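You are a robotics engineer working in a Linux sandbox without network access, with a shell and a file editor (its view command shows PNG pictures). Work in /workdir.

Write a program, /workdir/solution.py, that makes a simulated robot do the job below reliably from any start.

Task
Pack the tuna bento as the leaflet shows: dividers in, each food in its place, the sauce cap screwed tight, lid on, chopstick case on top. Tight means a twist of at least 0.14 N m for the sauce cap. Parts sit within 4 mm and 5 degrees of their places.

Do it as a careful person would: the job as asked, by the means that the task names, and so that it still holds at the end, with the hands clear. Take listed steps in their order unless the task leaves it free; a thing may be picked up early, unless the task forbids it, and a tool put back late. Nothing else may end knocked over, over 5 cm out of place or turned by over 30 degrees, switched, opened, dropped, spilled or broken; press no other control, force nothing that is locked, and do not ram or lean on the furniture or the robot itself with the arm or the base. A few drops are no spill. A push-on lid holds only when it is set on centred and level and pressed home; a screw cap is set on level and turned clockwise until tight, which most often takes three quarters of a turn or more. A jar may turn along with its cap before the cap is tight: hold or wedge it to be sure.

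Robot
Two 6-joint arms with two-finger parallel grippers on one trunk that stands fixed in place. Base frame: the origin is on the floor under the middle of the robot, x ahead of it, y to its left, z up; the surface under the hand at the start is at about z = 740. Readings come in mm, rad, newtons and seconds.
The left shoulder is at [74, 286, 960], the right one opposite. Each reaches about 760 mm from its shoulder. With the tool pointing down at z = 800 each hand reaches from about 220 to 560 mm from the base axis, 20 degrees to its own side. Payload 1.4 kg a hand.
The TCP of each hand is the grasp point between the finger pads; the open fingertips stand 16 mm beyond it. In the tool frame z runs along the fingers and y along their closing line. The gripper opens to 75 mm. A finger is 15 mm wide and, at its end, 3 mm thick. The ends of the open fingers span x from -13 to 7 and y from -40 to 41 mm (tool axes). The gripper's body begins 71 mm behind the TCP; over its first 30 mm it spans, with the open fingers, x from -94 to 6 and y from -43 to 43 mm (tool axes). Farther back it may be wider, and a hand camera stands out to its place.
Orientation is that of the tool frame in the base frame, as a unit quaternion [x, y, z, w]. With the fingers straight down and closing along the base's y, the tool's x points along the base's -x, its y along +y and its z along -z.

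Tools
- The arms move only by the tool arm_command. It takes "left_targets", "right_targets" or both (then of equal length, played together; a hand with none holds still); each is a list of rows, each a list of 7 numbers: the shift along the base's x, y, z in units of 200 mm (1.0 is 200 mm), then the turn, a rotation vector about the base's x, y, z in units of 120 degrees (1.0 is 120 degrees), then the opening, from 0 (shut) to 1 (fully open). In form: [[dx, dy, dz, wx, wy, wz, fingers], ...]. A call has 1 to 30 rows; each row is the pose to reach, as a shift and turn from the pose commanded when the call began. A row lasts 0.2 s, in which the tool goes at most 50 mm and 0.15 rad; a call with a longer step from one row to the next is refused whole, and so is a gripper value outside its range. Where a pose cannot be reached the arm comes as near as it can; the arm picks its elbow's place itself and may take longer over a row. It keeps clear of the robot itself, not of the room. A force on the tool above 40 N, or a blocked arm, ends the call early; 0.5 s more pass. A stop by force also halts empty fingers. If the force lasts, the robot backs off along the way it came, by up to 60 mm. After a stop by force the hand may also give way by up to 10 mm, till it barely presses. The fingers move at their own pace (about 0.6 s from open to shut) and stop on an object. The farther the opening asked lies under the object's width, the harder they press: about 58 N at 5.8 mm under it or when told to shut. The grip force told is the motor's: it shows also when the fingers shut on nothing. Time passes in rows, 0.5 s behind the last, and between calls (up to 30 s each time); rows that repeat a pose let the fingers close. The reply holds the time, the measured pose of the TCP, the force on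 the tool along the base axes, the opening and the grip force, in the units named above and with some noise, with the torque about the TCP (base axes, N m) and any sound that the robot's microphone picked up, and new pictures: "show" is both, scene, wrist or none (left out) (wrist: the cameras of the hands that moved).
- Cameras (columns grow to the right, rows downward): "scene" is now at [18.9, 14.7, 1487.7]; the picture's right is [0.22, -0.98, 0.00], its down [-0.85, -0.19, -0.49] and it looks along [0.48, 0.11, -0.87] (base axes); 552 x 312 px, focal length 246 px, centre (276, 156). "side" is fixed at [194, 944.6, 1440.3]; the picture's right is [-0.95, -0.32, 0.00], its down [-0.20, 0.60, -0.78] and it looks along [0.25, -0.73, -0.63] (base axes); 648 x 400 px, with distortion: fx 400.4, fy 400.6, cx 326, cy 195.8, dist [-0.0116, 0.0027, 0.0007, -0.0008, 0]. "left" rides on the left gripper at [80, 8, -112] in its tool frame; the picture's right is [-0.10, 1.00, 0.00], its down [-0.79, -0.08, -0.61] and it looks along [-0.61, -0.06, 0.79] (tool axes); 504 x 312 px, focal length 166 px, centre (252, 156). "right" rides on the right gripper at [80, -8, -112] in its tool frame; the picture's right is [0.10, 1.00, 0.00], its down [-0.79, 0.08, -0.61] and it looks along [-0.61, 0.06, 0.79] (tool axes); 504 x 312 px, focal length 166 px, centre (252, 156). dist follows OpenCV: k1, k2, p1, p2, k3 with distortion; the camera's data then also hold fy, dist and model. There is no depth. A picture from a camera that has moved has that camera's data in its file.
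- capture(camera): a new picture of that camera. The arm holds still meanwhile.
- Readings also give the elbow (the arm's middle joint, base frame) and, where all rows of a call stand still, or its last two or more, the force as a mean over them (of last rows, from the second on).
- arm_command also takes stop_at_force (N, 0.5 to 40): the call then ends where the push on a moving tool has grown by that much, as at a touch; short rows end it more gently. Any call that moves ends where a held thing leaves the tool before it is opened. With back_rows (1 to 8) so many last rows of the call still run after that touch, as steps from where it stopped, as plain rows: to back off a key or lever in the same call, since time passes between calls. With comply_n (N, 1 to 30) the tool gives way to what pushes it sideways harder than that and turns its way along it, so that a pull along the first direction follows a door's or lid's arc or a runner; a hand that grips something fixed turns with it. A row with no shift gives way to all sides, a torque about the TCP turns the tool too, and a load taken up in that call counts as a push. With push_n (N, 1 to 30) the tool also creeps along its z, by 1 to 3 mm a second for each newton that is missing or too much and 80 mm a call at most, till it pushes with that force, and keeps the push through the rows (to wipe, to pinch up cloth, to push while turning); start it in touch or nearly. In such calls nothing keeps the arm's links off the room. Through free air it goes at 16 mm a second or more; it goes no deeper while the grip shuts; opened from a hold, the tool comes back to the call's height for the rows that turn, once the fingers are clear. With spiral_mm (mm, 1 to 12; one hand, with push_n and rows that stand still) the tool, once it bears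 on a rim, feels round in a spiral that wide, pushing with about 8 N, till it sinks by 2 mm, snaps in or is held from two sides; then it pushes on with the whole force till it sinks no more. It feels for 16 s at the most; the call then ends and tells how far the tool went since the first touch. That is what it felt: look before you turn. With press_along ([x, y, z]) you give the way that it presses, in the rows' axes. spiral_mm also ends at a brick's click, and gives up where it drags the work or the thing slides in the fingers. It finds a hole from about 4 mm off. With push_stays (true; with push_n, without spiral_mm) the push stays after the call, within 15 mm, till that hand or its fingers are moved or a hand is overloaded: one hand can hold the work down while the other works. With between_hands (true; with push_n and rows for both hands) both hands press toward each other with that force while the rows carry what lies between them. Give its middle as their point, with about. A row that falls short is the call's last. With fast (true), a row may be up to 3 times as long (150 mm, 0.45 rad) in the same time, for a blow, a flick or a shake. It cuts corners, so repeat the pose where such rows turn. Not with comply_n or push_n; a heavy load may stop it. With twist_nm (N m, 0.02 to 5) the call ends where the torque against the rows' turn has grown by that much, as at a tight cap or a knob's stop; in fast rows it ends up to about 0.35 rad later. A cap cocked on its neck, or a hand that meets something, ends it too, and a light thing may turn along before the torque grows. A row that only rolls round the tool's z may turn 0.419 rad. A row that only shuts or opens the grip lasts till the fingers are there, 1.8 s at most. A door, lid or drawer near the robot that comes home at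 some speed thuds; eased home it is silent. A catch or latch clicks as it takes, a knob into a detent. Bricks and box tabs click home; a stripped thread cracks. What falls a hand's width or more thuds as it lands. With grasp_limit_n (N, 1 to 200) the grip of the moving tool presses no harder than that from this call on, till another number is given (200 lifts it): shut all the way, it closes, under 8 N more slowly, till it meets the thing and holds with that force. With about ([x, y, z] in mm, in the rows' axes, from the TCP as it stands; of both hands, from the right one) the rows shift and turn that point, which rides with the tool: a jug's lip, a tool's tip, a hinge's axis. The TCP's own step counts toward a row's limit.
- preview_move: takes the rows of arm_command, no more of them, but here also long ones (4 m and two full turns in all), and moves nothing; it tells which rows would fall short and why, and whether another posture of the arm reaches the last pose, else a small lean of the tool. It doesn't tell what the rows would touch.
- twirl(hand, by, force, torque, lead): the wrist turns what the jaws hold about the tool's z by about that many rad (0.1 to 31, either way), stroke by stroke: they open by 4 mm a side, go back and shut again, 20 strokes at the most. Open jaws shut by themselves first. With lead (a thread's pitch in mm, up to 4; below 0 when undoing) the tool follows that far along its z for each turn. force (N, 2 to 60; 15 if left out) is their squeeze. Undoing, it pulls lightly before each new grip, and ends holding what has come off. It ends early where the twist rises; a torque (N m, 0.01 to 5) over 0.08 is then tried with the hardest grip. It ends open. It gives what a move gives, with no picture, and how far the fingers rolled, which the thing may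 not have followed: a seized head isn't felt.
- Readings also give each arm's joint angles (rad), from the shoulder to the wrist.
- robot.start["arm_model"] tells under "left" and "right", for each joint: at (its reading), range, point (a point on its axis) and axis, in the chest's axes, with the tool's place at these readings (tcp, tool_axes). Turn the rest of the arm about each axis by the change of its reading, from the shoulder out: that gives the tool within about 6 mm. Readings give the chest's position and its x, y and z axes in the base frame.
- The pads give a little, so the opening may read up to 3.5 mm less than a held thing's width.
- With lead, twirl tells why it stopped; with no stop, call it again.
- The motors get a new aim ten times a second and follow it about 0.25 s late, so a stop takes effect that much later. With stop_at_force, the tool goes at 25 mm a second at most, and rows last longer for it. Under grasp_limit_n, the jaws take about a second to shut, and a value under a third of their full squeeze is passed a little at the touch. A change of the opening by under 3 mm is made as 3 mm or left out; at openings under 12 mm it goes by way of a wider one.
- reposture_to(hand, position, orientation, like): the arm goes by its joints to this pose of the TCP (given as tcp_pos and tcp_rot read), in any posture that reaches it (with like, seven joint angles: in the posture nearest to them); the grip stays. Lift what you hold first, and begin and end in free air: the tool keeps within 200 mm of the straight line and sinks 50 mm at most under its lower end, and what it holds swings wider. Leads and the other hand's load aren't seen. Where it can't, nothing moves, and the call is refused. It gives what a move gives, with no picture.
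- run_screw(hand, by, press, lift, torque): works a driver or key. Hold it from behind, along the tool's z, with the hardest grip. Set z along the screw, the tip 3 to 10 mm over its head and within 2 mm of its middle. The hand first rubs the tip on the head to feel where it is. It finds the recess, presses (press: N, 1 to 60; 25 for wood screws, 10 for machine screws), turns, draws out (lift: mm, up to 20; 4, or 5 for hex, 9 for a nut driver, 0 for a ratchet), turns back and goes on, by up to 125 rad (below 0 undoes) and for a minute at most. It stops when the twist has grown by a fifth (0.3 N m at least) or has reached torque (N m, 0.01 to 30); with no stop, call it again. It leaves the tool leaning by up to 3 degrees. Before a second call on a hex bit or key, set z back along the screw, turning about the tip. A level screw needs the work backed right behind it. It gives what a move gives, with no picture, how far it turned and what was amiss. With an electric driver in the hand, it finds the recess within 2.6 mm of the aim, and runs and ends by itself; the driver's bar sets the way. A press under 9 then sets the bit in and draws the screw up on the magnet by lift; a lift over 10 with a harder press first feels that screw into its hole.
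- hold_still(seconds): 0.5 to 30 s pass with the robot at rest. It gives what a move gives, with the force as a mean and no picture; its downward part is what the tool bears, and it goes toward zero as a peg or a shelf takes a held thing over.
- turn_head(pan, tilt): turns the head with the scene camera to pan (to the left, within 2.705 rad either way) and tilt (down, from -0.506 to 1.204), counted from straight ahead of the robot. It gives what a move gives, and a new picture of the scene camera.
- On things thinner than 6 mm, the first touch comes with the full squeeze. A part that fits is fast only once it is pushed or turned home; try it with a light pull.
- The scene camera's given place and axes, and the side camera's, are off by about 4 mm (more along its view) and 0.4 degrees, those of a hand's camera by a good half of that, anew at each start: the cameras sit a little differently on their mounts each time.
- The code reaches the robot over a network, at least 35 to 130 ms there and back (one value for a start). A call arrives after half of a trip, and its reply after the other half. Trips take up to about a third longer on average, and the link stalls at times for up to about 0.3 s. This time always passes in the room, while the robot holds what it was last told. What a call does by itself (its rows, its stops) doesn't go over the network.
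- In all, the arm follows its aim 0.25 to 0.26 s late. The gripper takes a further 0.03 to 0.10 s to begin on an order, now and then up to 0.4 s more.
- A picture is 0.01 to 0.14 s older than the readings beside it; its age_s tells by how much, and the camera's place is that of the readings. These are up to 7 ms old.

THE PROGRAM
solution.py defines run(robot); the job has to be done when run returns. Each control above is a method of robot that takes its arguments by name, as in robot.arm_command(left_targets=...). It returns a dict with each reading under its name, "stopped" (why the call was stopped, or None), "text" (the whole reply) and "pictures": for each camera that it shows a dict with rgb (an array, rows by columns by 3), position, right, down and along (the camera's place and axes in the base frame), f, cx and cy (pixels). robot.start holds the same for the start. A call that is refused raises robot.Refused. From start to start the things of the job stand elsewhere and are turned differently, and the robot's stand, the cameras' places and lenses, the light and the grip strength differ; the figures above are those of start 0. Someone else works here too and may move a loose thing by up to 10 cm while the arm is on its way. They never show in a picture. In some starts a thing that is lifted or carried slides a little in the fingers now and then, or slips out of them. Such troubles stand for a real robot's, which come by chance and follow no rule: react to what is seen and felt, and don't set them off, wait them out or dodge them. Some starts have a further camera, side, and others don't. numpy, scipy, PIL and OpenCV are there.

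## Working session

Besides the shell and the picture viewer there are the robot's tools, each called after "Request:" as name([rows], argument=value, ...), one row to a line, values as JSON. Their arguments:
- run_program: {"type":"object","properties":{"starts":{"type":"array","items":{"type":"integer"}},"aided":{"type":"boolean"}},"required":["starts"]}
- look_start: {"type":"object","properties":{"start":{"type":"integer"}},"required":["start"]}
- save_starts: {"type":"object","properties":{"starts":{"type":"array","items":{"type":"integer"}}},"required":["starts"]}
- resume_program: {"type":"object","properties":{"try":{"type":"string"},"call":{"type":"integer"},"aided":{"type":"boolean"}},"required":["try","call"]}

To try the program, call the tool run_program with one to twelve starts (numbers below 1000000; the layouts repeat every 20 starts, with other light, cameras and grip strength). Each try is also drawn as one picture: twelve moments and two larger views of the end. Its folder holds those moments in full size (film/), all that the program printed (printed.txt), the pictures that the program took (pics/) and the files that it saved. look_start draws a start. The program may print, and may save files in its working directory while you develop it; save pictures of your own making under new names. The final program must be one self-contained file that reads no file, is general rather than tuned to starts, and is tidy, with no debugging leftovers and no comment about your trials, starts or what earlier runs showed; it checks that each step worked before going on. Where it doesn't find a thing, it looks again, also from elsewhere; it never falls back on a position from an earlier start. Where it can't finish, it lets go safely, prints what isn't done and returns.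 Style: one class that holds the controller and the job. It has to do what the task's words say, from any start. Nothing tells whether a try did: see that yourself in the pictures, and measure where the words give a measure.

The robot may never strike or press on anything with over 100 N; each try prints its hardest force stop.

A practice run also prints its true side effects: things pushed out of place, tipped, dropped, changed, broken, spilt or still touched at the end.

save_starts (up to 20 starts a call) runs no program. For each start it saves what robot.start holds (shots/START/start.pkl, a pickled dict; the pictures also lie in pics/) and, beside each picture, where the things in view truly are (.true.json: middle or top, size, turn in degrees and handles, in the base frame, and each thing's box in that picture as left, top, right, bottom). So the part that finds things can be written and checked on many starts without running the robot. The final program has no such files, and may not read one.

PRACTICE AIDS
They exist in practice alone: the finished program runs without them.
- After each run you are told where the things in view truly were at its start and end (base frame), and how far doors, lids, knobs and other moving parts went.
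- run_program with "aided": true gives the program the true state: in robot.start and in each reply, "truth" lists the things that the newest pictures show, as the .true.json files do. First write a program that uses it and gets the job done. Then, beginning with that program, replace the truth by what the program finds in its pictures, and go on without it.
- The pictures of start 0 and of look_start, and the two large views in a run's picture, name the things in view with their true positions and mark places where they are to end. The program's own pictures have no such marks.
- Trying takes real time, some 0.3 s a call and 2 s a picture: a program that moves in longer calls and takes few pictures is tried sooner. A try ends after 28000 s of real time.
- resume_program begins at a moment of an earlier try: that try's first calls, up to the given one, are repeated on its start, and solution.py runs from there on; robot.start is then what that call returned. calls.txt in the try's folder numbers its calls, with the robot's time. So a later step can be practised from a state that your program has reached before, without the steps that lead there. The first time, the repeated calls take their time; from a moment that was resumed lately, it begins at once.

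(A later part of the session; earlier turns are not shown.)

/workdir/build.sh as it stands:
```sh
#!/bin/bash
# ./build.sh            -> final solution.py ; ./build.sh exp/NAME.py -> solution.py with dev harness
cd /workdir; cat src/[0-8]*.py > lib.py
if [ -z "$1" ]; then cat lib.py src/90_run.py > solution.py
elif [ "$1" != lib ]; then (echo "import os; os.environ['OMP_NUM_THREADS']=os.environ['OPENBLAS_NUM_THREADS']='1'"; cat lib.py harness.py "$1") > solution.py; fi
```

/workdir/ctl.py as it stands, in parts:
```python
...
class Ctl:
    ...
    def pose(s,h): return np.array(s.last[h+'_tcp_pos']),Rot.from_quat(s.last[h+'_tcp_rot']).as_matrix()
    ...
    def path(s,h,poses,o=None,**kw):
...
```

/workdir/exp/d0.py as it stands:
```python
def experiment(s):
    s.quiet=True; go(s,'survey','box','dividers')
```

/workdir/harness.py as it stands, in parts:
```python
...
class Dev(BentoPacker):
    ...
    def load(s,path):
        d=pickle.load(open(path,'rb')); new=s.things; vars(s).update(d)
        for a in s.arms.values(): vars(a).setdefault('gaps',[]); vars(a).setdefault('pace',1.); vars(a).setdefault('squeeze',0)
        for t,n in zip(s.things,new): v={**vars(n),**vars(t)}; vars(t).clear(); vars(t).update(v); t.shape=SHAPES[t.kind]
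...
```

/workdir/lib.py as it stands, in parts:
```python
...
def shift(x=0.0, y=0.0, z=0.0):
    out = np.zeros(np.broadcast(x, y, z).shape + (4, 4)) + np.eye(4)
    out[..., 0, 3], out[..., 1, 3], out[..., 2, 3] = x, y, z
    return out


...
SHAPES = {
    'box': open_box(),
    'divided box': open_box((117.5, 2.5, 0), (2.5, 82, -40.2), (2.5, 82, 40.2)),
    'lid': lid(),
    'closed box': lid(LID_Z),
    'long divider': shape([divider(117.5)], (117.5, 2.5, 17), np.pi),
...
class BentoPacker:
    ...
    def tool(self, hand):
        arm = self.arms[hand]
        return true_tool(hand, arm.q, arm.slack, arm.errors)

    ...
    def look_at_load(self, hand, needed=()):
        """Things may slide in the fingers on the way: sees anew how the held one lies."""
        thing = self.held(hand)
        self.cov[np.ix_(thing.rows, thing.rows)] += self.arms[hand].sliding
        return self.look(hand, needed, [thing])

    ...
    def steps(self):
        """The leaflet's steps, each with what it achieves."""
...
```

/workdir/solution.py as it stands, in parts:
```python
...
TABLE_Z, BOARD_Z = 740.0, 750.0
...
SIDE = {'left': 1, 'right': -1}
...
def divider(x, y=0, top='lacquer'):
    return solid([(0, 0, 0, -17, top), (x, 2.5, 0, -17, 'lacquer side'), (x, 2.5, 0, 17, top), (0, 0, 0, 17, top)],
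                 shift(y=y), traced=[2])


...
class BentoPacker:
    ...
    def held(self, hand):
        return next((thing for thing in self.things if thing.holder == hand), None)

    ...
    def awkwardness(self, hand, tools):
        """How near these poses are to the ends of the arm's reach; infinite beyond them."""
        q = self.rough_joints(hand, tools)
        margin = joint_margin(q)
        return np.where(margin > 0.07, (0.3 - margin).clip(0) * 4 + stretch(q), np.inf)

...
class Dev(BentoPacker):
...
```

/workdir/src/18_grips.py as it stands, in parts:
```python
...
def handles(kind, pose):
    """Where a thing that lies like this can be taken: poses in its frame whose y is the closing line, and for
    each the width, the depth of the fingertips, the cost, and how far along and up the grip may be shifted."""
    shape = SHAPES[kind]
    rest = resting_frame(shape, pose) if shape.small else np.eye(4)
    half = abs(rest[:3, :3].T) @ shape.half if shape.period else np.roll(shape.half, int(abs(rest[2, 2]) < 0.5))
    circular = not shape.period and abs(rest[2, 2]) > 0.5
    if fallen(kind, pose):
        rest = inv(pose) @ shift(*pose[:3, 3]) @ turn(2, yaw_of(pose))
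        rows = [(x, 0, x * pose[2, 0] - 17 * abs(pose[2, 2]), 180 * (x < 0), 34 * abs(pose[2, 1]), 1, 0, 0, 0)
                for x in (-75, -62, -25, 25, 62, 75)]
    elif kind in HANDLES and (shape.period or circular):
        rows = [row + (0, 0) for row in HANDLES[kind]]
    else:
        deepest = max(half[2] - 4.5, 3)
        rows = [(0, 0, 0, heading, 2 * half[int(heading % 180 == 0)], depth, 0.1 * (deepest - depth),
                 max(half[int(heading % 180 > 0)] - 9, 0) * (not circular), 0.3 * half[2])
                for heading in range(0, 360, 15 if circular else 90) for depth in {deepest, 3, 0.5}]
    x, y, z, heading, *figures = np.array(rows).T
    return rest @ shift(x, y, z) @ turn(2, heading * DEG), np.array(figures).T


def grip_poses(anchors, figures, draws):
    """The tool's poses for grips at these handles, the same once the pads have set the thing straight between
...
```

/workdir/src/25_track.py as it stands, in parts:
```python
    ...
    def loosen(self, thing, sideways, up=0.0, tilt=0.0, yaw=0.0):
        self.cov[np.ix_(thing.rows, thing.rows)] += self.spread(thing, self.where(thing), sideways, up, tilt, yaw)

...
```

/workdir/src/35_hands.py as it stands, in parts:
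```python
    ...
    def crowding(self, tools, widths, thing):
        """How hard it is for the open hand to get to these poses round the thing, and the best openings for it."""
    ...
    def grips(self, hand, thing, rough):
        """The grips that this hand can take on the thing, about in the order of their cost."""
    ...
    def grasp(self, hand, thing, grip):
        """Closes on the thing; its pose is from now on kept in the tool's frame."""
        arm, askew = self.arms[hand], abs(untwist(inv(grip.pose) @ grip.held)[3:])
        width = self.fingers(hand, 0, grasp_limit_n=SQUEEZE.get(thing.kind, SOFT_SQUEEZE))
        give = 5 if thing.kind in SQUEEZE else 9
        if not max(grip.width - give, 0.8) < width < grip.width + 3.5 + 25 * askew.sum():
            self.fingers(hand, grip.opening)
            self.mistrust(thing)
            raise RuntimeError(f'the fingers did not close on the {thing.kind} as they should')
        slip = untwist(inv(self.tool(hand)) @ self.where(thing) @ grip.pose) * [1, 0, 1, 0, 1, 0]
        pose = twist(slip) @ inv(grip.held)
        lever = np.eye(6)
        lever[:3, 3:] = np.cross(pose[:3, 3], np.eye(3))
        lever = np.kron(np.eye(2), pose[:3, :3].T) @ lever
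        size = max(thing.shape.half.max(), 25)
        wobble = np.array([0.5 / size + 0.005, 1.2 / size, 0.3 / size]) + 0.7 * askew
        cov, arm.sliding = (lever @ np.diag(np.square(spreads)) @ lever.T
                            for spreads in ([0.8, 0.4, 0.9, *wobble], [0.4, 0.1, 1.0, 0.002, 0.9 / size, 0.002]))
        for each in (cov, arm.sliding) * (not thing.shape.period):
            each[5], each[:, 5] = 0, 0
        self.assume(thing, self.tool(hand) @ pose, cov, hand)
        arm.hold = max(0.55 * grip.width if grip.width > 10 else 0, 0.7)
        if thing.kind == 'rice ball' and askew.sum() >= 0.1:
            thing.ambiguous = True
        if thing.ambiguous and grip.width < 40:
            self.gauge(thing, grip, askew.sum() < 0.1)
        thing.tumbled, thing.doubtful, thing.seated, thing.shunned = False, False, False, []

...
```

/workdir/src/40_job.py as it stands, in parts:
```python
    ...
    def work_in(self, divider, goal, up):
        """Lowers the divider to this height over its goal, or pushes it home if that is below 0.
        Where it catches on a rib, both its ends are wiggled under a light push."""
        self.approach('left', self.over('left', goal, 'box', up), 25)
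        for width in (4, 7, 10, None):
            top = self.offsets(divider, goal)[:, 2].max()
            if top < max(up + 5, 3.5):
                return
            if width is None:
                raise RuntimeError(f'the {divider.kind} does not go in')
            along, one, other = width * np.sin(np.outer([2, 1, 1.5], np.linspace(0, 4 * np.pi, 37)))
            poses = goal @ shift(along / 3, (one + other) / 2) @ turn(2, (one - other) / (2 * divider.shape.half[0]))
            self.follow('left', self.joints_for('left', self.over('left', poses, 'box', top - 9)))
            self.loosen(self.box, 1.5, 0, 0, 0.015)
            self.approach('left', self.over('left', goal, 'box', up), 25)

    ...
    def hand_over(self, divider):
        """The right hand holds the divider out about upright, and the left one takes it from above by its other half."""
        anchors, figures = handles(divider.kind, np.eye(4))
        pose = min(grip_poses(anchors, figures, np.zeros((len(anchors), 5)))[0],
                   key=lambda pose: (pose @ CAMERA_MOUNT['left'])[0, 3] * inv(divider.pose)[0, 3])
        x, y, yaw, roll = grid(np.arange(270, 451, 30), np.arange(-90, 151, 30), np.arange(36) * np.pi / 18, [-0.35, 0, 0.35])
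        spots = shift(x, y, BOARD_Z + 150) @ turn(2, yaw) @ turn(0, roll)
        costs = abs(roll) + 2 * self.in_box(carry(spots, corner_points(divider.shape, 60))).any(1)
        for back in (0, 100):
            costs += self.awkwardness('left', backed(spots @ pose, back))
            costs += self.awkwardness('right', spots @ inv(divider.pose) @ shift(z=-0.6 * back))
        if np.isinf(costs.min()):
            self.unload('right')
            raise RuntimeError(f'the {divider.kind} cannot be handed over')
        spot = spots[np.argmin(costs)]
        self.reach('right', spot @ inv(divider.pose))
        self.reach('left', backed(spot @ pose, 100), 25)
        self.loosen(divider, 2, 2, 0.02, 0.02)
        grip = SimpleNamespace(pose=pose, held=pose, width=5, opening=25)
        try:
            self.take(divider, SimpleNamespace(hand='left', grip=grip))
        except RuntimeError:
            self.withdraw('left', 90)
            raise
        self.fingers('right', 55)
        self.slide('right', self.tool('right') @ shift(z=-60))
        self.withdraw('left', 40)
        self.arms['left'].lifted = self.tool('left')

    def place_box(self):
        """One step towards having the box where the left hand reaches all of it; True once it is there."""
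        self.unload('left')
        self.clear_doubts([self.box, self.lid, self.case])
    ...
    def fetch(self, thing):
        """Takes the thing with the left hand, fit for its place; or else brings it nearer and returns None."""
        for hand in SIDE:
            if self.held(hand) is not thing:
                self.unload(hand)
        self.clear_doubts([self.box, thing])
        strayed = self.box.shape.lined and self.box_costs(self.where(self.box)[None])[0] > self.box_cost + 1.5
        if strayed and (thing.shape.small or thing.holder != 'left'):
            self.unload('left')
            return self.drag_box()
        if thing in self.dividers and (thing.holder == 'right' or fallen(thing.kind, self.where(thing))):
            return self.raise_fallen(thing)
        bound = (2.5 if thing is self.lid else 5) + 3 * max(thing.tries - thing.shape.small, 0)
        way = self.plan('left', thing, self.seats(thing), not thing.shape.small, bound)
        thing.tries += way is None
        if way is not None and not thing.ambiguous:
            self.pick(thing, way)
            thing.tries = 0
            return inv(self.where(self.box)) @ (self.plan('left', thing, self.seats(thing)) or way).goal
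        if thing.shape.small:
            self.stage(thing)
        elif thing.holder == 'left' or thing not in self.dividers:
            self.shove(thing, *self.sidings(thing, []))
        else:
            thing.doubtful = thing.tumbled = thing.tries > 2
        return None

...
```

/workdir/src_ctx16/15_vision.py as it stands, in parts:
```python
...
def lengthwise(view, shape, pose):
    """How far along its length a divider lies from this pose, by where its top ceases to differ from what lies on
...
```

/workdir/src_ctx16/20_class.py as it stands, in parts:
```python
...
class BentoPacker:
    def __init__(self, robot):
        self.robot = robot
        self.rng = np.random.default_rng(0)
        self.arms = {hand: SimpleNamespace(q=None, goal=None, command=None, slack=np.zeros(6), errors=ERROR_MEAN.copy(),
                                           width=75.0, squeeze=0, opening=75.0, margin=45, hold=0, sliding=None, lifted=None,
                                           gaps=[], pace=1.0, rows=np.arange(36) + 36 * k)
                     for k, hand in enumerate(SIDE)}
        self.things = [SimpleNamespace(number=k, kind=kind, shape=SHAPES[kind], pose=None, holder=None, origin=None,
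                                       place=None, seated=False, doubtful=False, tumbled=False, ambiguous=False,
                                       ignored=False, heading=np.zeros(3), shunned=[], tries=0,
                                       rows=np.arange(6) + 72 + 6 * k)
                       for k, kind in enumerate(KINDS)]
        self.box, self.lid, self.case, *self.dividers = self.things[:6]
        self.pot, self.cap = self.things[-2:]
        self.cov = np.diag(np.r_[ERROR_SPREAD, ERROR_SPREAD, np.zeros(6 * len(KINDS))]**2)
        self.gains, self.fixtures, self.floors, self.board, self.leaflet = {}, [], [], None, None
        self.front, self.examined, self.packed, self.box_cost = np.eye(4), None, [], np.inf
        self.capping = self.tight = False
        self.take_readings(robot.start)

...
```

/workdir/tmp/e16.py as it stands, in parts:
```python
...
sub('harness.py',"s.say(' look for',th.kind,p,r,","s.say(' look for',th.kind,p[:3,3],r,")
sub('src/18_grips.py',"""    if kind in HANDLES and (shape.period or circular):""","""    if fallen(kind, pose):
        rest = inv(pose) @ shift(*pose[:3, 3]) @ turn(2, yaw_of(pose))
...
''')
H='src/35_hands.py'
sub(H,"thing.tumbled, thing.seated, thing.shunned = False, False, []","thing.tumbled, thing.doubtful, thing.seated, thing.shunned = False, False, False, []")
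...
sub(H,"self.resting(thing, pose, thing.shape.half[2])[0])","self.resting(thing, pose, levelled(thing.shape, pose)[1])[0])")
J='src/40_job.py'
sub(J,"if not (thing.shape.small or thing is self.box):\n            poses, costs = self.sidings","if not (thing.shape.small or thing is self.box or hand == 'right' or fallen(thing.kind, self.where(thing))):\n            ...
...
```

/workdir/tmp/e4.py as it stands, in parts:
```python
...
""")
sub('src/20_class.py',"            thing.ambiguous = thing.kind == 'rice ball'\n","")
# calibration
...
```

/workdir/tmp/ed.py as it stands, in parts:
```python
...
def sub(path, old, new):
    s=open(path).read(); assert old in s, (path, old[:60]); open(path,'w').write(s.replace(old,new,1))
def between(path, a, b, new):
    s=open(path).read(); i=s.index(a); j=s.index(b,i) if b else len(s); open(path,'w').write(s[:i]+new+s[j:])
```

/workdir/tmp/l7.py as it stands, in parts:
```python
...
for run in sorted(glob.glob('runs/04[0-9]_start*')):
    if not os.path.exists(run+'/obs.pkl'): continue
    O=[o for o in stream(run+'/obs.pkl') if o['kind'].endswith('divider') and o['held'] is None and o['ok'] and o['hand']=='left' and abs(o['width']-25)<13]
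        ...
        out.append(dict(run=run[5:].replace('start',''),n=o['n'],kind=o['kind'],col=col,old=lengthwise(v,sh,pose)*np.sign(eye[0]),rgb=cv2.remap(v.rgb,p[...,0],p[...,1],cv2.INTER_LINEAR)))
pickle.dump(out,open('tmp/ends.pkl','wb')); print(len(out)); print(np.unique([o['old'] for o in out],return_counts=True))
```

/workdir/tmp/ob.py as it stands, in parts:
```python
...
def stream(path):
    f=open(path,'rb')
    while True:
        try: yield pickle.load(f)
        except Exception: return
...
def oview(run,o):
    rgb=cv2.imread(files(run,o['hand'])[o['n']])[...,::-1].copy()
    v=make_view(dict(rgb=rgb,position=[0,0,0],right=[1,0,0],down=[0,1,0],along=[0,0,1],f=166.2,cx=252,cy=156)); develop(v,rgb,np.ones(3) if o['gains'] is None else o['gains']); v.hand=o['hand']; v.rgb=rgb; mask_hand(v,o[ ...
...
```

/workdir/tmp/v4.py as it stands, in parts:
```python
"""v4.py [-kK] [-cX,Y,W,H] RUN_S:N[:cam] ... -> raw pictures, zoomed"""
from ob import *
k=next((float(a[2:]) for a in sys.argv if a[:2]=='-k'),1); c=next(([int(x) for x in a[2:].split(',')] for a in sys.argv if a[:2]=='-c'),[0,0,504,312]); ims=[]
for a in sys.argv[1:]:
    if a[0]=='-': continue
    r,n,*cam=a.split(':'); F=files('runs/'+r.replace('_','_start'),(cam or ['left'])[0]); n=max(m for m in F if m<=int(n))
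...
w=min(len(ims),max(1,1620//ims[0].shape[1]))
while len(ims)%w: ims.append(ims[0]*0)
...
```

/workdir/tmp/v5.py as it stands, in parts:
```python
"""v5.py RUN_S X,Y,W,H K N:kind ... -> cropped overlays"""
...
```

```bash
cd /workdir && cat > tmp/e1.py <<'EOF'
from ed import *
between('src/15_vision.py','    contrast = norm(np.diff(colour, axis=1), axis=2).min(1)\n    top = np.clip','\n\ndef swivel','''    contrast = np.log(norm(np.diff(colour, axis=1), axis=2).min(1) + 4)
    drops = [min(np.median(contrast[:k]), contrast[k - 3:k].mean())
             - max(np.median(contrast[k + 2:]), contrast[k + 2:k + 5].mean()) for k in range(5, 42)]
    return np.sign(eye[0]) * (steps[5 + np.argmax(drops)] - 0.5) * (max(drops) > 0.6)
''')
EOF
cd tmp && python e1.py && cd .. && ./build.sh lib && cat > tmp/l9.py <<'EOF'
from ob import *
E=pickle.load(open('tmp/ends.pkl','rb')); R=[]
for e in E:
    run='runs/'+e['run'].replace('_','_start'); o=[o for o in stream(run+'/obs.pkl') if o['n']==e['n'] and o['kind']==e['kind']][-1]; v=oview(run,o)
    R.append([lengthwise(v,SHAPES[o['kind']],o['M1']@shift(d))+d for d in(-15,-8,0,8,15)])
R=np.array(R); print(R.min(0),R.max(0),(abs(R)>2).sum(0))
EOF
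python tmp/l9.py; python tmp/v4.py -k1 049_472:263 049_472:283 049_472:289 049_472:295 049_472:327 049_472:373
```

```text
[-1.5 -1.5 -1.5 -0.5  0.5] [ 1.5  1.5  0.5  8.  15. ] [ 0  0  0  4 39]
```

View /workdir/tmp/a.png

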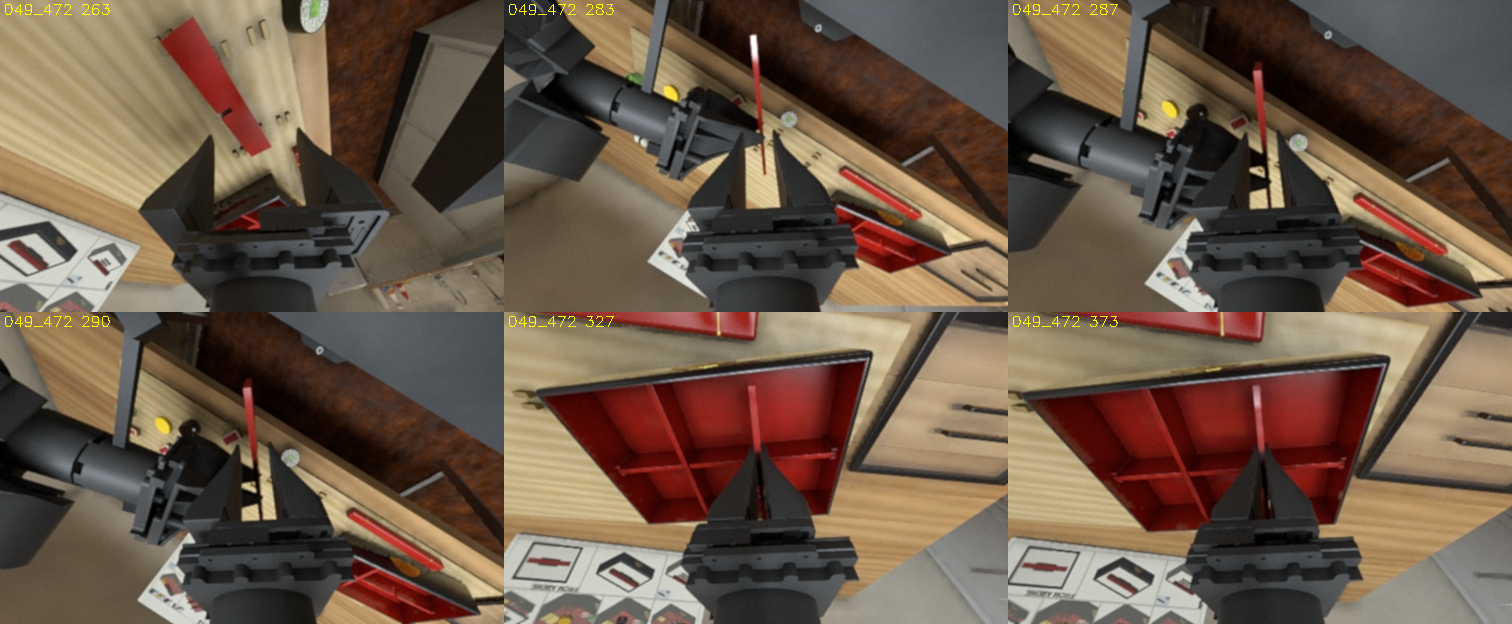

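```bash
cd /workdir && sed -n '/t=666  height/,$p' runs/049_start472/log.txt | grep -vE "^ |^Trace|^During|^$|state saved" | cut -c1-110 | awk 'NR%2==1' | head -14; ls runs/049_start472/film | tr '\n' ' '; python tmp/v4.py -k3 -c170,20,170,170 049_472:290 049_472:373 049_472:510
```

```text
[373] t=666  height 18.4 [ 2.5 -0.4 17.8 -0.3 -0.4  0.2] [-0.8 -0.9  7.8]
[381] t=686  height 17.4 [ 0.5  1.4 17.1  0.4  0.2  0. ] [-6.3 -3.5  6.3]
placing the short divider: the short divider does not go in
[405] t=725  height 22.1 [ 1.1  0.3 21.9  0.  -0.1  0.1] [-0.5  0.1  2.2]
[411] t=738  height 14.8 [ 2.8 -0.5 14.2  0.1 -0.5  0. ] [-6.3 -2.8  3.2]
[419] t=758  height 12.5 [ 1.2 -0.3 12.  -0.1 -0.3 -0.2] [-8.3 -3.3 -0.1]
[419] t=758 setback 4
[458] t=805  height 10.7 [ 1.1  0.6 10.6  0.   0.1  0.1] [1.4 0.8 4.8]
[464] t=818  height 6.7 [-0.8  0.9  6.6  0.1  0.1  0.1] [ 0.9 -1.1 10.9]
[472] t=839  height 7.2 [-3.2 -0.8  6.2 -0.1  0.7 -0.2] [ 3.5 -0.1 11.4]
[472] t=839 setback 5
[496] t=872  height 8.6 [ 3.1  0.1  8.  -0.1 -0.4  0.1] [0.1 0.3 2.2]
[502] t=885  height 6.3 [-0.7  0.8  6.1  0.1 -0.1 -0.2] [ 3.7  0.3 11.7]
[510] t=906  height 6.8 [-3.  -0.7  6.2 -0.1  0.4  0. ] [-2.5 -2.5 11.2]
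00_0s.png 01_23s.png 02_70s.png 03_101s.png 04_156s.png 05_207s.png 06_307s.png 07_380s.png 08_527s.png 09_660s.png 10_859s.png 11_906s.png 
```

View /workdir/tmp/a.png

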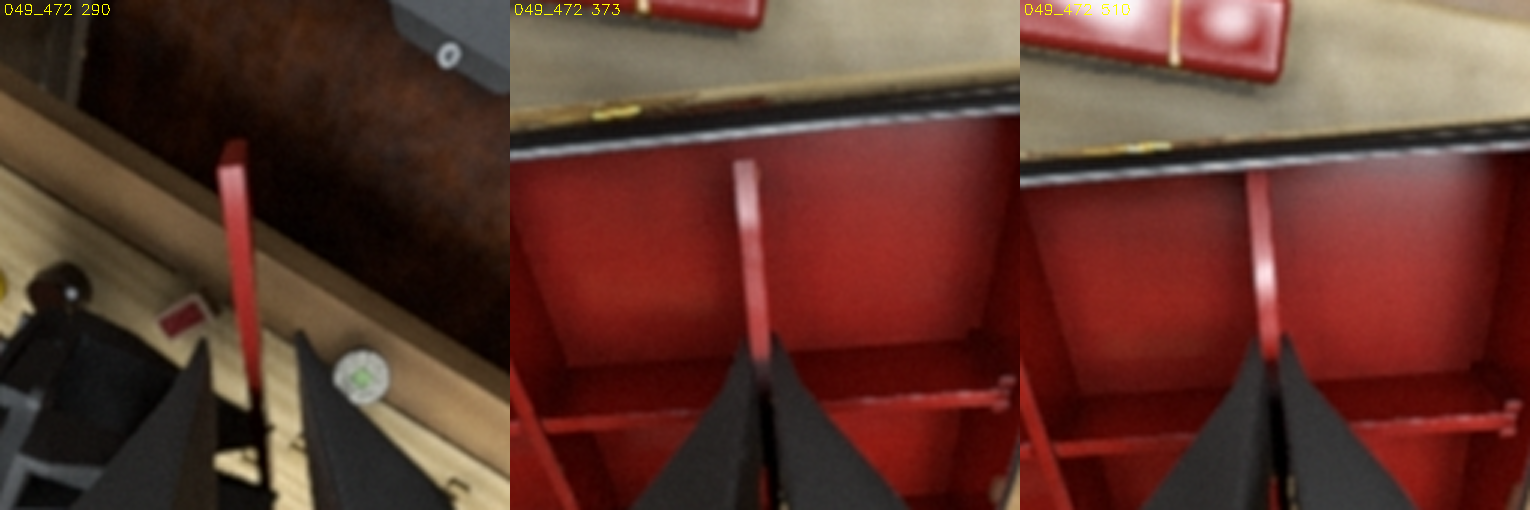

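```bash
cd /workdir && cat > tmp/e1.py <<'EOF'
from ed import *
sub('src/18_grips.py','''        rows = [(x, 0, x * pose[2, 0] - 17 * abs(pose[2, 2]), 180 * (x < 0), 34 * abs(pose[2, 1]), 1, 0, 0, 0)
                for x in (-75, -62, -25, 25, 62, 75)]
''','''        width, low = abs(pose[2, 1:3]) @ [34, 5], -17 * abs(pose[2, 2])
        rows = [(x, 0, max(low + x * pose[2, 0], BOARD_Z + 2.3 - pose[2, 3]), 180 * (x < 0), width, 1, 0, 0, 0)
                for x in np.outer([-1, 1], [25, 62, half[0] - 22, half[0] - 9]).ravel()]
''')
sub('src/20_class.py','shunned=[], tries=0,','shunned=[], tries=0, misses=0,')
sub('src/35_hands.py','thing.tumbled, thing.doubtful, thing.seated, thing.shunned = False, False, False, []','thing.tumbled = thing.doubtful = thing.seated = False\n        thing.shunned, thing.misses = [], 0')
sub('src/40_job.py','''            if width is None:
''','''            if width is None:
                divider.misses += 1
''')
sub('src/40_job.py','''or else brings it nearer and returns None."""
        for hand in SIDE:
            if self.held(hand) is not thing:''','''or else brings it nearer and returns None.
        One that has failed to go in twice is put down and taken anew."""
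        for hand in SIDE:
            if self.held(hand) is not thing or thing.misses > 1:''')
EOF
cd tmp && python e1.py && cd .. && ./build.sh exp/d0.py && cat > tmp/h2.py <<'EOF'
import sys,pickle,os; sys.path.insert(0,'/workdir'); os.chdir('/workdir/tmp/mock')
from solution import *
for r,k,c,y,z in((421,0,[326,150.8,759.3],[.5,0,-.866],[-.866,0,-.5]),(423,0,[432.6,234.7,759.9],[-.5,0,-.866],[-.866,0,.5]),(464,1,[333.6,14.8,759.9],[-.5,0,.866],[.866,0,.5]),(442,2,[279.1,49.1,758.8],[-.5,0,-.866],[-.866,0,.5])):
    s=BentoPacker(SimpleNamespace(start=pickle.load(open('/workdir/shots/0/start.pkl','rb')))); Dev.load(s,f'/workdir/runs/049_start{r}/box.state')
    th=s.dividers[0] if k==0 else min(s.dividers[1:],key=lambda t:norm(t.pose[:3,3]-c))
    if k: s.dividers[0].pose=None
    if r==464: [t for t in s.dividers[1:] if t is not th][0].pose=None
    P=shift(*c); P[:3,:3]=np.c_[np.cross(y,z),y,z]; th.pose=P
    a,f=handles(th.kind,P); G=grip_poses(a,f,np.zeros((len(a),5)))[0]; T=P@G
    print(r,[(t.pose[:3,3].round()) for t in s.dividers if t.pose is not None],'crowd',s.crowding(T,f[:,0],th)[0],'awk',s.awkwardness('left',T),s.awkwardness('right',T))
    for h in SIDE: print('   ',h,[round(g.cost,1) for g in islice(s.grips(h,th,h=='left'),4)])
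EOF
python tmp/h2.py; cd tmp; cat > l9.py <<'EOF'
from ob import *
run='runs/049_start472'
for o in stream(run+'/obs.pkl'):
    if 279<o['n']<300 and 'divider' in o['kind']: print(o['n'],o['held'],o['ok'],inv(o['M1'])[:3,3].round(),lengthwise(oview(run,o),SHAPES[o['kind']],o['M1']))
EOF
cd ..; python tmp/l9.py;  python tmp/v5.py 049_472 205,0,85,200 3 283:short 285:short 287:short 290:short
```

```text
421 [array([326., 151., 759.]), array([299., 176., 767.]), array([261., 175., 767.])] crowd [inf inf 1.6 1.6 inf inf inf inf] awk [0.  0.  0.  0.  0.7 0.2 0.  0. ] [inf inf inf inf inf inf inf inf]
    left [np.float64(1.6), np.float64(1.6), np.float64(1.7), np.float64(1.6)]
    right []
423 [array([433., 235., 760.]), array([381., 225., 767.]), array([343., 225., 767.])] crowd [1.6 inf 1.6 1.6 1.6 inf inf inf] awk [0. 0. 0. 0. 0. 0. 0. 0.] [inf inf inf inf inf inf inf inf]
    left [np.float64(1.6), np.float64(1.6), np.float64(1.6), np.float64(1.6)]
    right []
464 [array([334.,  15., 760.])] crowd [1.6 inf inf inf 1.6 inf inf inf] awk [ 0.  0.  0.  0. inf inf inf inf] [inf inf inf inf 0.  0.  0.  0.1]
    left [np.float64(1.6), np.float64(1.7), np.float64(1.8), np.float64(2.0)]
    right [np.float64(1.6), np.float64(1.7), np.float64(1.7), np.float64(1.8)]
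442 [array([302.,  19., 767.]), array([279.,  49., 759.])] crowd [inf inf inf inf inf 1.8 inf 1.6] awk [ 0.  0.  0.  0. inf inf inf inf] [inf inf inf inf 0.  0.  0.  0.3]
    left [np.float64(3.6), np.float64(3.6), np.float64(3.6), np.float64(3.6)]
    right [np.float64(1.8), np.float64(1.7), np.float64(1.9), np.float64(1.8)]
281 right 0.4141507505616336 [-105.    3.  185.] -0.5
283 right 0.381751595857384 [-89.   3. 187.] 0.5
285 right 0.4842630068137701 [-104.    4.  156.] -1.5
287 right 0.39857633644347684 [-103.    4.  130.] -2.5
290 right 0.3814973171449831 [-105.    6.  128.] -2.5
```

View /workdir/tmp/a.png

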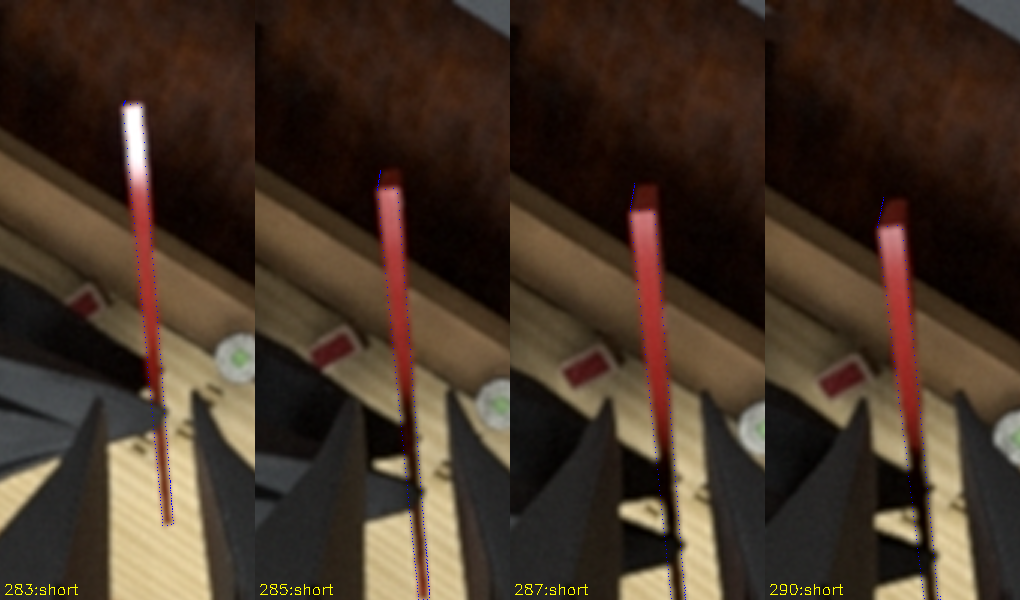

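```bash
cd /workdir && cat > tmp/e1.py <<'EOF'
from ed import *
sub('src/40_job.py','''        self.arms['left'].lifted = self.tool('left')

    def place_box''','''        self.arms['left'].lifted = self.tool('left')
        self.loosen(divider, 3, 2, 0.04, 0.01)
        self.look_at_load('left')

    def place_box''')
sub('harness.py','LIMIT=5','LIMIT=9')
EOF
cd tmp && python e1.py && cd .. && grep -n "def loosen" -A8 src/25_track.py && grep -n "def spread" -A10 src/25_track.py && ./build.sh exp/d2.py
```

```text
66:    def loosen(self, thing, sideways, up=0.0, tilt=0.0, yaw=0.0):
67-        self.cov[np.ix_(thing.rows, thing.rows)] += self.spread(thing, self.where(thing), sideways, up, tilt, yaw)
68-
69-    def expect(self, view, thing, change=np.zeros(84)):
70-        """The thing's pose in the camera's frame, and its slopes by the arms' errors, the box's pose and its own."""
71-        changes = change + np.vstack([np.zeros(84), 1e-5 * np.eye(84)])
72-        errors = {hand: arm.errors + changes[:, arm.rows] for hand, arm in self.arms.items()}
73-        camera = true_tool(view.hand, view.q, view.slack, errors[view.hand]) @ true_mount(view.hand, errors[view.hand])
74-        frame = np.eye(4)
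54:    def spread(self, thing, pose, sideways, up, tilt, yaw):
55-        """Covariance in a thing's own frame, from spreads along and about the room's axes."""
56-        yaw = yaw if thing.shape.period or tilt_of(pose) > 1 else 0
57-        axes = np.kron(np.eye(2), pose[:3, :3])
58-        return axes.T @ np.diag(np.square([sideways, sideways, up, tilt, tilt, yaw])) @ axes
59-
60-    def assume(self, thing, pose, cov, holder=None):
61-        """Starts a thing's estimate afresh from its pose in the room."""
62-        thing.pose, thing.holder, thing.ignored = inv(self.frame(holder)) @ pose, holder, False
63-        self.cov[thing.rows], self.cov[:, thing.rows] = 0, 0
64-        self.cov[np.ix_(thing.rows, thing.rows)] = cov
```

Request:
run_program(starts=[421,423,442,464,472,448,446], aided=true)

```text
start 421: the program ran to its end; ended at 495 s after 181 calls; force stops 0; side effects: none; picture: runs/050_start421/film.png
truly, at the start (base frame, mm): bento box middle [482.0, 255.0, 777.0], turned 80.0 degrees; long divider middle [343.0, 170.0, 767.0], turned -90.0 degrees; bento lid middle [364.0, 567.0, 761.0], turned -178.0 degrees; short divider middle [305.0, 170.0, 767.0], turned -90.0 degrees; short divider middle [267.0, 170.0, 767.0], turned -90.0 degrees; rice ball middle [608.0, -26.0, 754.0], turned 62.0 degrees; omelette slice middle [510.0, -155.0, 761.0], turned -90.0 degrees; cucumber roll middle [329.0, -116.0, 762.0], turned -41.0 degrees; rice ball middle [589.0, -168.0, 754.0], turned 172.0 degrees; omelette slice middle [396.0, -182.0, 761.0], turned -70.0 degrees; cucumber roll middle [460.0, -284.0, 757.0], turned 36.0 degrees; seared tuna slice middle [306.0, -287.0, 753.0], turned 54.0 degrees; seared tuna slice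 middle [430.0, -115.0, 758.0], turned -90.0 degrees; seared tuna slice middle [456.0, -175.0, 758.0], turned -3.0 degrees; bean cup middle [322.0, -199.0, 763.0], turned -81.0 degrees; ginger cup middle [280.0, -23.0, 763.0], turned -59.0 degrees
truly, at the end (base frame, mm): bento box middle [461.0, 267.0, 777.0], turned 90.0 degrees; long divider middle [330.0, 146.0, 759.0], turned -90.0 degrees; bento lid middle [364.0, 567.0, 761.0], turned -178.0 degrees; short divider middle [305.0, 170.0, 767.0], turned -90.0 degrees; short divider middle [267.0, 170.0, 767.0], turned -90.0 degrees; rice ball middle [608.0, -26.0, 754.0], turned 62.0 degrees; omelette slice middle [510.0, -155.0, 761.0], turned -90.0 degrees; cucumber roll middle [329.0, -116.0, 762.0], turned -41.0 degrees; rice ball middle [589.0, -168.0, 754.0], turned 172.0 degrees; omelette slice middle [396.0, -182.0, 761.0], turned -70.0 degrees; cucumber roll middle [460.0, -284.0, 757.0], turned 36.0 degrees; seared tuna slice middle [306.0, -287.0, 753.0], turned 54.0 degrees; seared tuna slice middle [430.0, -115.0, 758.0], turned -90.0 degrees; seared tuna slice middle [456.0, -175.0, 758.0], turned -3.0 degrees; bean cup middle [322.0, -199.0, 763.0], turned -81.0 degrees; ginger cup middle [280.0, -23.0, 763.0], turned -59.0 degrees
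[181] t=495 done box KeyError: 'too many setbacks' real 564 cpu 164

start 423: the program ran to its end; ended at 564 s after 203 calls; force stops 0; side effects: none; picture: runs/050_start423/film.png
truly, at the start (base frame, mm): bento box middle [562.0, 216.0, 777.0], turned -90.0 degrees; long divider middle [435.0, 217.0, 767.0], turned -90.0 degrees; bento lid middle [524.0, 598.0, 761.0], turned 168.0 degrees; short divider middle [397.0, 218.0, 767.0], turned -90.0 degrees; short divider middle [359.0, 218.0, 767.0], turned -90.0 degrees; rice ball middle [689.0, -12.0, 755.0], turned -10.0 degrees; omelette slice middle [615.0, -102.0, 761.0], turned -64.0 degrees; cucumber roll middle [338.0, -105.0, 762.0], turned -167.0 degrees; rice ball middle [636.0, -213.0, 764.0], turned 129.0 degrees; omelette slice middle [560.0, -201.0, 761.0], turned 59.0 degrees; cucumber roll middle [447.0, -34.0, 762.0], turned 105.0 degrees; seared tuna slice middle [399.0, -112.0, 758.0], turned -176.0 degrees; seared tuna slice middle [519.0, -68.0, 758.0], turned -90.0 degrees; seared tuna slice middle [504.0, -127.0, 758.0], turned 145.0 degrees; bean cup middle [360.0, 77.0, 763.0], turned -26.0 degrees; ginger cup middle [390.0, -193.0, 763.0], turned 129.0 degrees
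truly, at the end (base frame, mm): bento box middle [479.0, 496.0, 777.0], turned -61.0 degrees; long divider middle [448.0, 221.0, 759.0], turned -90.0 degrees; bento lid middle [416.0, 814.0, 751.0], turned -90.0 degrees; short divider middle [397.0, 218.0, 767.0], turned -90.0 degrees; short divider middle [359.0, 218.0, 767.0], turned -90.0 degrees; rice ball middle [689.0, -12.0, 755.0], turned -10.0 degrees; omelette slice middle [615.0, -102.0, 761.0], turned -64.0 degrees; cucumber roll middle [338.0, -105.0, 762.0], turned -167.0 degrees; rice ball middle [636.0, -213.0, 764.0], turned 129.0 degrees; omelette slice middle [560.0, -201.0, 761.0], turned 59.0 degrees; cucumber roll middle [447.0, -34.0, 762.0], turned 105.0 degrees; seared tuna slice middle [399.0, -112.0, 758.0], turned -176.0 degrees; seared tuna slice middle [519.0, -68.0, 758.0], turned -90.0 degrees; seared tuna slice middle [504.0, -127.0, 758.0], turned 145.0 degrees; bean cup middle [360.0, 77.0, 763.0], turned -26.0 degrees; ginger cup middle [390.0, -193.0, 763.0], turned 129.0 degrees
[203] t=564 done box KeyError: 'too many setbacks' real 660 cpu 203

start 442: the program ran to its end; ended at 593 s after 326 calls; force stops 0; side effects: none; picture: runs/050_start442/film.png
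truly, at the start (base frame, mm): bento box middle [511.0, 63.0, 775.0], turned 166.0 degrees; long divider middle [343.0, 20.0, 767.0], turned -90.0 degrees; bento lid middle [440.0, 440.0, 761.0], turned 128.0 degrees; short divider middle [305.0, 20.0, 767.0], turned -90.0 degrees; short divider middle [267.0, 20.0, 767.0], turned -90.0 degrees; rice ball middle [586.0, -246.0, 754.0], turned -179.0 degrees; omelette slice middle [506.0, -267.0, 761.0], turned -69.0 degrees; cucumber roll middle [288.0, -438.0, 756.0], turned 46.0 degrees; rice ball middle [502.0, -103.0, 764.0], turned -106.0 degrees; omelette slice middle [540.0, -323.0, 761.0], turned -22.0 degrees; cucumber roll middle [419.0, -438.0, 756.0], turned -163.0 degrees; seared tuna slice middle [252.0, -195.0, 758.0], turned 42.0 degrees; seared tuna slice middle [388.0, -266.0, 758.0], turned 99.0 degrees; seared tuna slice middle [415.0, -386.0, 758.0], turned 88.0 degrees; bean cup middle [275.0, -375.0, 763.0], turned -39.0 degrees; ginger cup middle [352.0, -336.0, 763.0], turned -116.0 degrees
truly, at the end (base frame, mm): bento box middle [463.0, 289.0, 777.0], turned -90.0 degrees; long divider middle [464.0, 289.0, 777.0], turned 90.0 degrees; bento lid middle [393.0, 591.0, 751.0], turned 165.0 degrees; short divider middle [464.0, 249.0, 777.0], turned 0.0 degrees; short divider middle [464.0, 330.0, 777.0], turned -180.0 degrees; rice ball middle [586.0, -246.0, 754.0], turned -179.0 degrees; omelette slice middle [506.0, -267.0, 761.0], turned -69.0 degrees; cucumber roll middle [288.0, -438.0, 756.0], turned 46.0 degrees; rice ball middle [502.0, -103.0, 764.0], turned -106.0 degrees; omelette slice middle [540.0, -323.0, 761.0], turned -22.0 degrees; cucumber roll middle [419.0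, -438.0, 756.0], turned -163.0 degrees; seared tuna slice middle [312.0, -243.0, 758.0], turned 43.0 degrees; seared tuna slice middle [388.0, -266.0, 758.0], turned 99.0 degrees; seared tuna slice middle [415.0, -386.0, 758.0], turned 88.0 degrees; bean cup middle [275.0, -375.0, 763.0], turned -39.0 degrees; ginger cup middle [352.0, -336.0, 763.0], turned -116.0 degrees
[326] t=593 done dividers  real 662 cpu 79

start 464: the program ran to its end; ended at 701 s after 308 calls; force stops 0; side effects: none; picture: runs/050_start464/film.png
truly, at the start (base frame, mm): bento box middle [470.0, 20.0, 777.0], turned -90.0 degrees; long divider middle [343.0, 20.0, 767.0], turned -90.0 degrees; bento lid middle [344.0, 408.0, 761.0], turned 9.0 degrees; short divider middle [305.0, 20.0, 767.0], turned -90.0 degrees; short divider middle [267.0, 20.0, 767.0], turned -90.0 degrees; rice ball middle [601.0, -179.0, 754.0], turned 128.0 degrees; omelette slice middle [410.0, -382.0, 761.0], turned -42.0 degrees; cucumber roll middle [224.0, -105.0, 757.0], turned -155.0 degrees; rice ball middle [589.0, -266.0, 760.0], turned 82.0 degrees; omelette slice middle [541.0, -374.0, 761.0], turned 114.0 degrees; cucumber roll middle [271.0, -264.0, 762.0], turned 25.0 degrees; seared tuna slice middle [292.0, -363.0, 758.0], turned 40.0 degrees; seared tuna slice middle [430.0, -265.0, 758.0], turned -90.0 degrees; seared tuna slice middle [514.0, -289.0, 758.0], turned 47.0 degrees; bean cup middle [258.0, -167.0, 763.0], turned 153.0 degrees; ginger cup middle [340.0, -152.0, 763.0], turned 27.0 degrees
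truly, at the end (base frame, mm): bento box middle [459.0, 274.0, 777.0], turned -90.0 degrees; long divider middle [459.0, 273.0, 777.0], turned -90.0 degrees; bento lid middle [391.0, 589.0, 751.0], turned 0.0 degrees; short divider middle [330.0, 19.0, 759.0], turned -90.0 degrees; short divider middle [459.0, 233.0, 777.0], turned 0.0 degrees; rice ball middle [601.0, -179.0, 754.0], turned 128.0 degrees; omelette slice middle [410.0, -382.0, 761.0], turned -42.0 degrees; cucumber roll middle [224.0, -105.0, 757.0], turned -156.0 degrees; rice ball middle [589.0, -266.0, 760.0], turned 82.0 degrees; omelette slice middle [541.0, -374.0, 761.0], turned 114.0 degrees; cucumber roll middle [271.0, -264.0, 762.0], turned 25.0 degrees; seared tuna slice middle [292.0, -363.0, 758.0], turned 40.0 degrees; seared tuna slice middle [430.0, -265.0, 758.0], turned -90.0 degrees; seared tuna slice middle [514.0, -289.0, 758.0], turned 47.0 degrees; bean cup middle [258.0, -167.0, 763.0], turned 153.0 degrees; ginger cup middle [340.0, -152.0, 763.0], turned 27.0 degrees
[308] t=701 done box KeyError: 'too many setbacks' real 767 cpu 168

start 472: the program ran to its end; ended at 622 s after 338 calls; force stops 0; side effects: none; picture: runs/050_start472/film.png
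truly, at the start (base frame, mm): bento box middle [570.0, 120.0, 777.0], turned -90.0 degrees; long divider middle [443.0, 120.0, 767.0], turned -90.0 degrees; bento lid middle [555.0, 468.0, 761.0], turned 12.0 degrees; short divider middle [405.0, 120.0, 767.0], turned -90.0 degrees; short divider middle [367.0, 120.0, 767.0], turned -90.0 degrees; rice ball middle [685.0, -145.0, 760.0], turned -133.0 degrees; omelette slice middle [597.0, -209.0, 761.0], turned 122.0 degrees; cucumber roll middle [325.0, 71.0, 757.0], turned 162.0 degrees; rice ball middle [686.0, -312.0, 754.0], turned -4.0 degrees; omelette slice middle [653.0, -246.0, 761.0], turned -180.0 degrees; cucumber roll middle [450.0, -139.0, 762.0], turned -90.0 degrees; seared tuna slice middle [356.0, -44.0, 758.0], turned -120.0 degrees; seared tuna slice middle [500.0, -194.0, 758.0], turned 51.0 degrees; seared tuna slice middle [507.0, -300.0, 758.0], turned 5.0 degrees; bean cup middle [452.0, -302.0, 763.0], turned -126.0 degrees; ginger cup middle [520.0, -86.0, 763.0], turned -64.0 degrees
truly, at the end (base frame, mm): bento box middle [466.0, 404.0, 777.0], turned -75.0 degrees; long divider middle [467.0, 403.0, 777.0], turned -75.0 degrees; bento lid middle [413.0, 701.0, 751.0], turned 90.0 degrees; short divider middle [456.0, 442.0, 777.0], turned -166.0 degrees; short divider middle [477.0, 364.0, 777.0], turned 15.0 degrees; rice ball middle [686.0, -145.0, 760.0], turned -134.0 degrees; omelette slice middle [597.0, -209.0, 761.0], turned 122.0 degrees; cucumber roll middle [325.0, 71.0, 757.0], turned 163.0 degrees; rice ball middle [686.0, -312.0, 754.0], turned -4.0 degrees; omelette slice middle [653.0, -246.0, 761.0], turned -180.0 degrees; cucumber roll middle [450.0,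 -139.0, 762.0], turned -90.0 degrees; seared tuna slice middle [356.0, -44.0, 758.0], turned -120.0 degrees; seared tuna slice middle [500.0, -194.0, 758.0], turned 51.0 degrees; seared tuna slice middle [507.0, -300.0, 758.0], turned 5.0 degrees; bean cup middle [452.0, -302.0, 763.0], turned -126.0 degrees; ginger cup middle [520.0, -86.0, 763.0], turned -64.0 degrees
[338] t=622 done dividers  real 775 cpu 79

start 448: the program ran to its end; ended at 527 s after 275 calls; force stops 0; side effects: none; picture: runs/050_start448/film.png
truly, at the start (base frame, mm): bento box middle [614.0, 114.0, 775.0], turned -171.0 degrees; long divider middle [443.0, 120.0, 767.0], turned -90.0 degrees; bento lid middle [503.0, 538.0, 761.0], turned 150.0 degrees; short divider middle [405.0, 120.0, 767.0], turned -90.0 degrees; short divider middle [367.0, 120.0, 767.0], turned -90.0 degrees; rice ball middle [701.0, -94.0, 754.0], turned 81.0 degrees; omelette slice middle [610.0, -205.0, 761.0], turned -90.0 degrees; cucumber roll middle [356.0, -77.0, 762.0], turned -100.0 degrees; rice ball middle [704.0, -297.0, 754.0], turned 11.0 degrees; omelette slice middle [579.0, -286.0, 761.0], turned 30.0 degrees; cucumber roll middle [380.0, -11.0, 762.0], turned -110.0 degrees; seared tuna slice middle [444.0, -332.0, 754.0], turned 123.0 degrees; seared tuna slice middle [550.0, -157.0, 758.0], turned 51.0 degrees; seared tuna slice middle [526.0, -294.0, 758.0], turned 21.0 degrees; bean cup middle [532.0, -59.0, 763.0], turned -96.0 degrees; ginger cup middle [321.0, 9.0, 757.0], turned -8.0 degrees
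truly, at the end (base frame, mm): bento box middle [471.0, 403.0, 777.0], turned -76.0 degrees; long divider middle [471.0, 403.0, 777.0], turned -76.0 degrees; bento lid middle [418.0, 700.0, 751.0], turned -90.0 degrees; short divider middle [462.0, 443.0, 777.0], turned 14.0 degrees; short divider middle [481.0, 365.0, 777.0], turned 14.0 degrees; rice ball middle [701.0, -94.0, 754.0], turned 81.0 degrees; omelette slice middle [610.0, -205.0, 761.0], turned -90.0 degrees; cucumber roll middle [356.0, -77.0, 762.0], turned -100.0 degrees; rice ball middle [704.0, -297.0, 754.0], turned 11.0 degrees; omelette slice middle [579.0, -286.0, 761.0], turned 30.0 degrees; cucumber roll middle [380.0, -11.0, 762.0], turned -110.0 degrees; seared tuna slice middle [444.0, -333.0, 754.0], turned 122.0 degrees; seared tuna slice middle [550.0, -157.0, 758.0], turned 51.0 degrees; seared tuna slice middle [526.0, -294.0, 758.0], turned 21.0 degrees; bean cup middle [532.0, -59.0, 763.0], turned -96.0 degrees; ginger cup middle [321.0, 9.0, 757.0], turned -8.0 degrees
[275] t=527 done dividers  real 581 cpu 84

start 446: the program ran to its end; ended at 571 s after 261 calls; force stops 0; side effects: none; picture: runs/050_start446/film.png
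truly, at the start (base frame, mm): bento box middle [565.0, 139.0, 777.0], turned -91.0 degrees; long divider middle [438.0, 140.0, 767.0], turned -91.0 degrees; bento lid middle [603.0, 519.0, 761.0], turned 32.0 degrees; short divider middle [400.0, 140.0, 767.0], turned -91.0 degrees; short divider middle [362.0, 141.0, 767.0], turned -91.0 degrees; rice ball middle [677.0, -285.0, 760.0], turned -68.0 degrees; omelette slice middle [497.0, -279.0, 761.0], turned -54.0 degrees; cucumber roll middle [488.0, -115.0, 762.0], turned -118.0 degrees; rice ball middle [694.0, 53.0, 754.0], turned 68.0 degrees; omelette slice middle [603.0, -273.0, 761.0], turned 148.0 degrees; cucumber roll middle [309.0, -259.0, 755.0], turned 85.0 degrees; seared tuna slice middle [501.0, -53.0, 758.0], turned -125.0 degrees; seared tuna slice middle [614.0, -195.0, 758.0], turned 66.0 degrees; seared tuna slice middle [546.0, -171.0, 758.0], turned -4.0 degrees; bean cup middle [358.0, -192.0, 763.0], turned -67.0 degrees; ginger cup middle [400.0, -262.0, 763.0], turned -169.0 degrees
truly, at the end (base frame, mm): bento box middle [464.0, 424.0, 777.0], turned -75.0 degrees; long divider middle [464.0, 423.0, 777.0], turned -75.0 degrees; bento lid middle [412.0, 720.0, 751.0], turned 90.0 degrees; short divider middle [400.0, 140.0, 767.0], turned -91.0 degrees; short divider middle [376.0, 160.0, 760.0], turned -91.0 degrees; rice ball middle [678.0, -285.0, 760.0], turned -68.0 degrees; omelette slice middle [497.0, -279.0, 761.0], turned -54.0 degrees; cucumber roll middle [488.0, -115.0, 762.0], turned -118.0 degrees; rice ball middle [694.0, 53.0, 754.0], turned 68.0 degrees; omelette slice middle [603.0, -273.0, 761.0], turned 148.0 degrees; cucumber roll middle [309.0, -259.0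, 755.0], turned 85.0 degrees; seared tuna slice middle [501.0, -53.0, 758.0], turned -125.0 degrees; seared tuna slice middle [614.0, -195.0, 758.0], turned 66.0 degrees; seared tuna slice middle [546.0, -171.0, 758.0], turned -4.0 degrees; bean cup middle [358.0, -192.0, 763.0], turned -67.0 degrees; ginger cup middle [400.0, -262.0, 763.0], turned -169.0 degrees
[261] t=571 done box KeyError: 'too many setbacks' real 602 cpu 114
```

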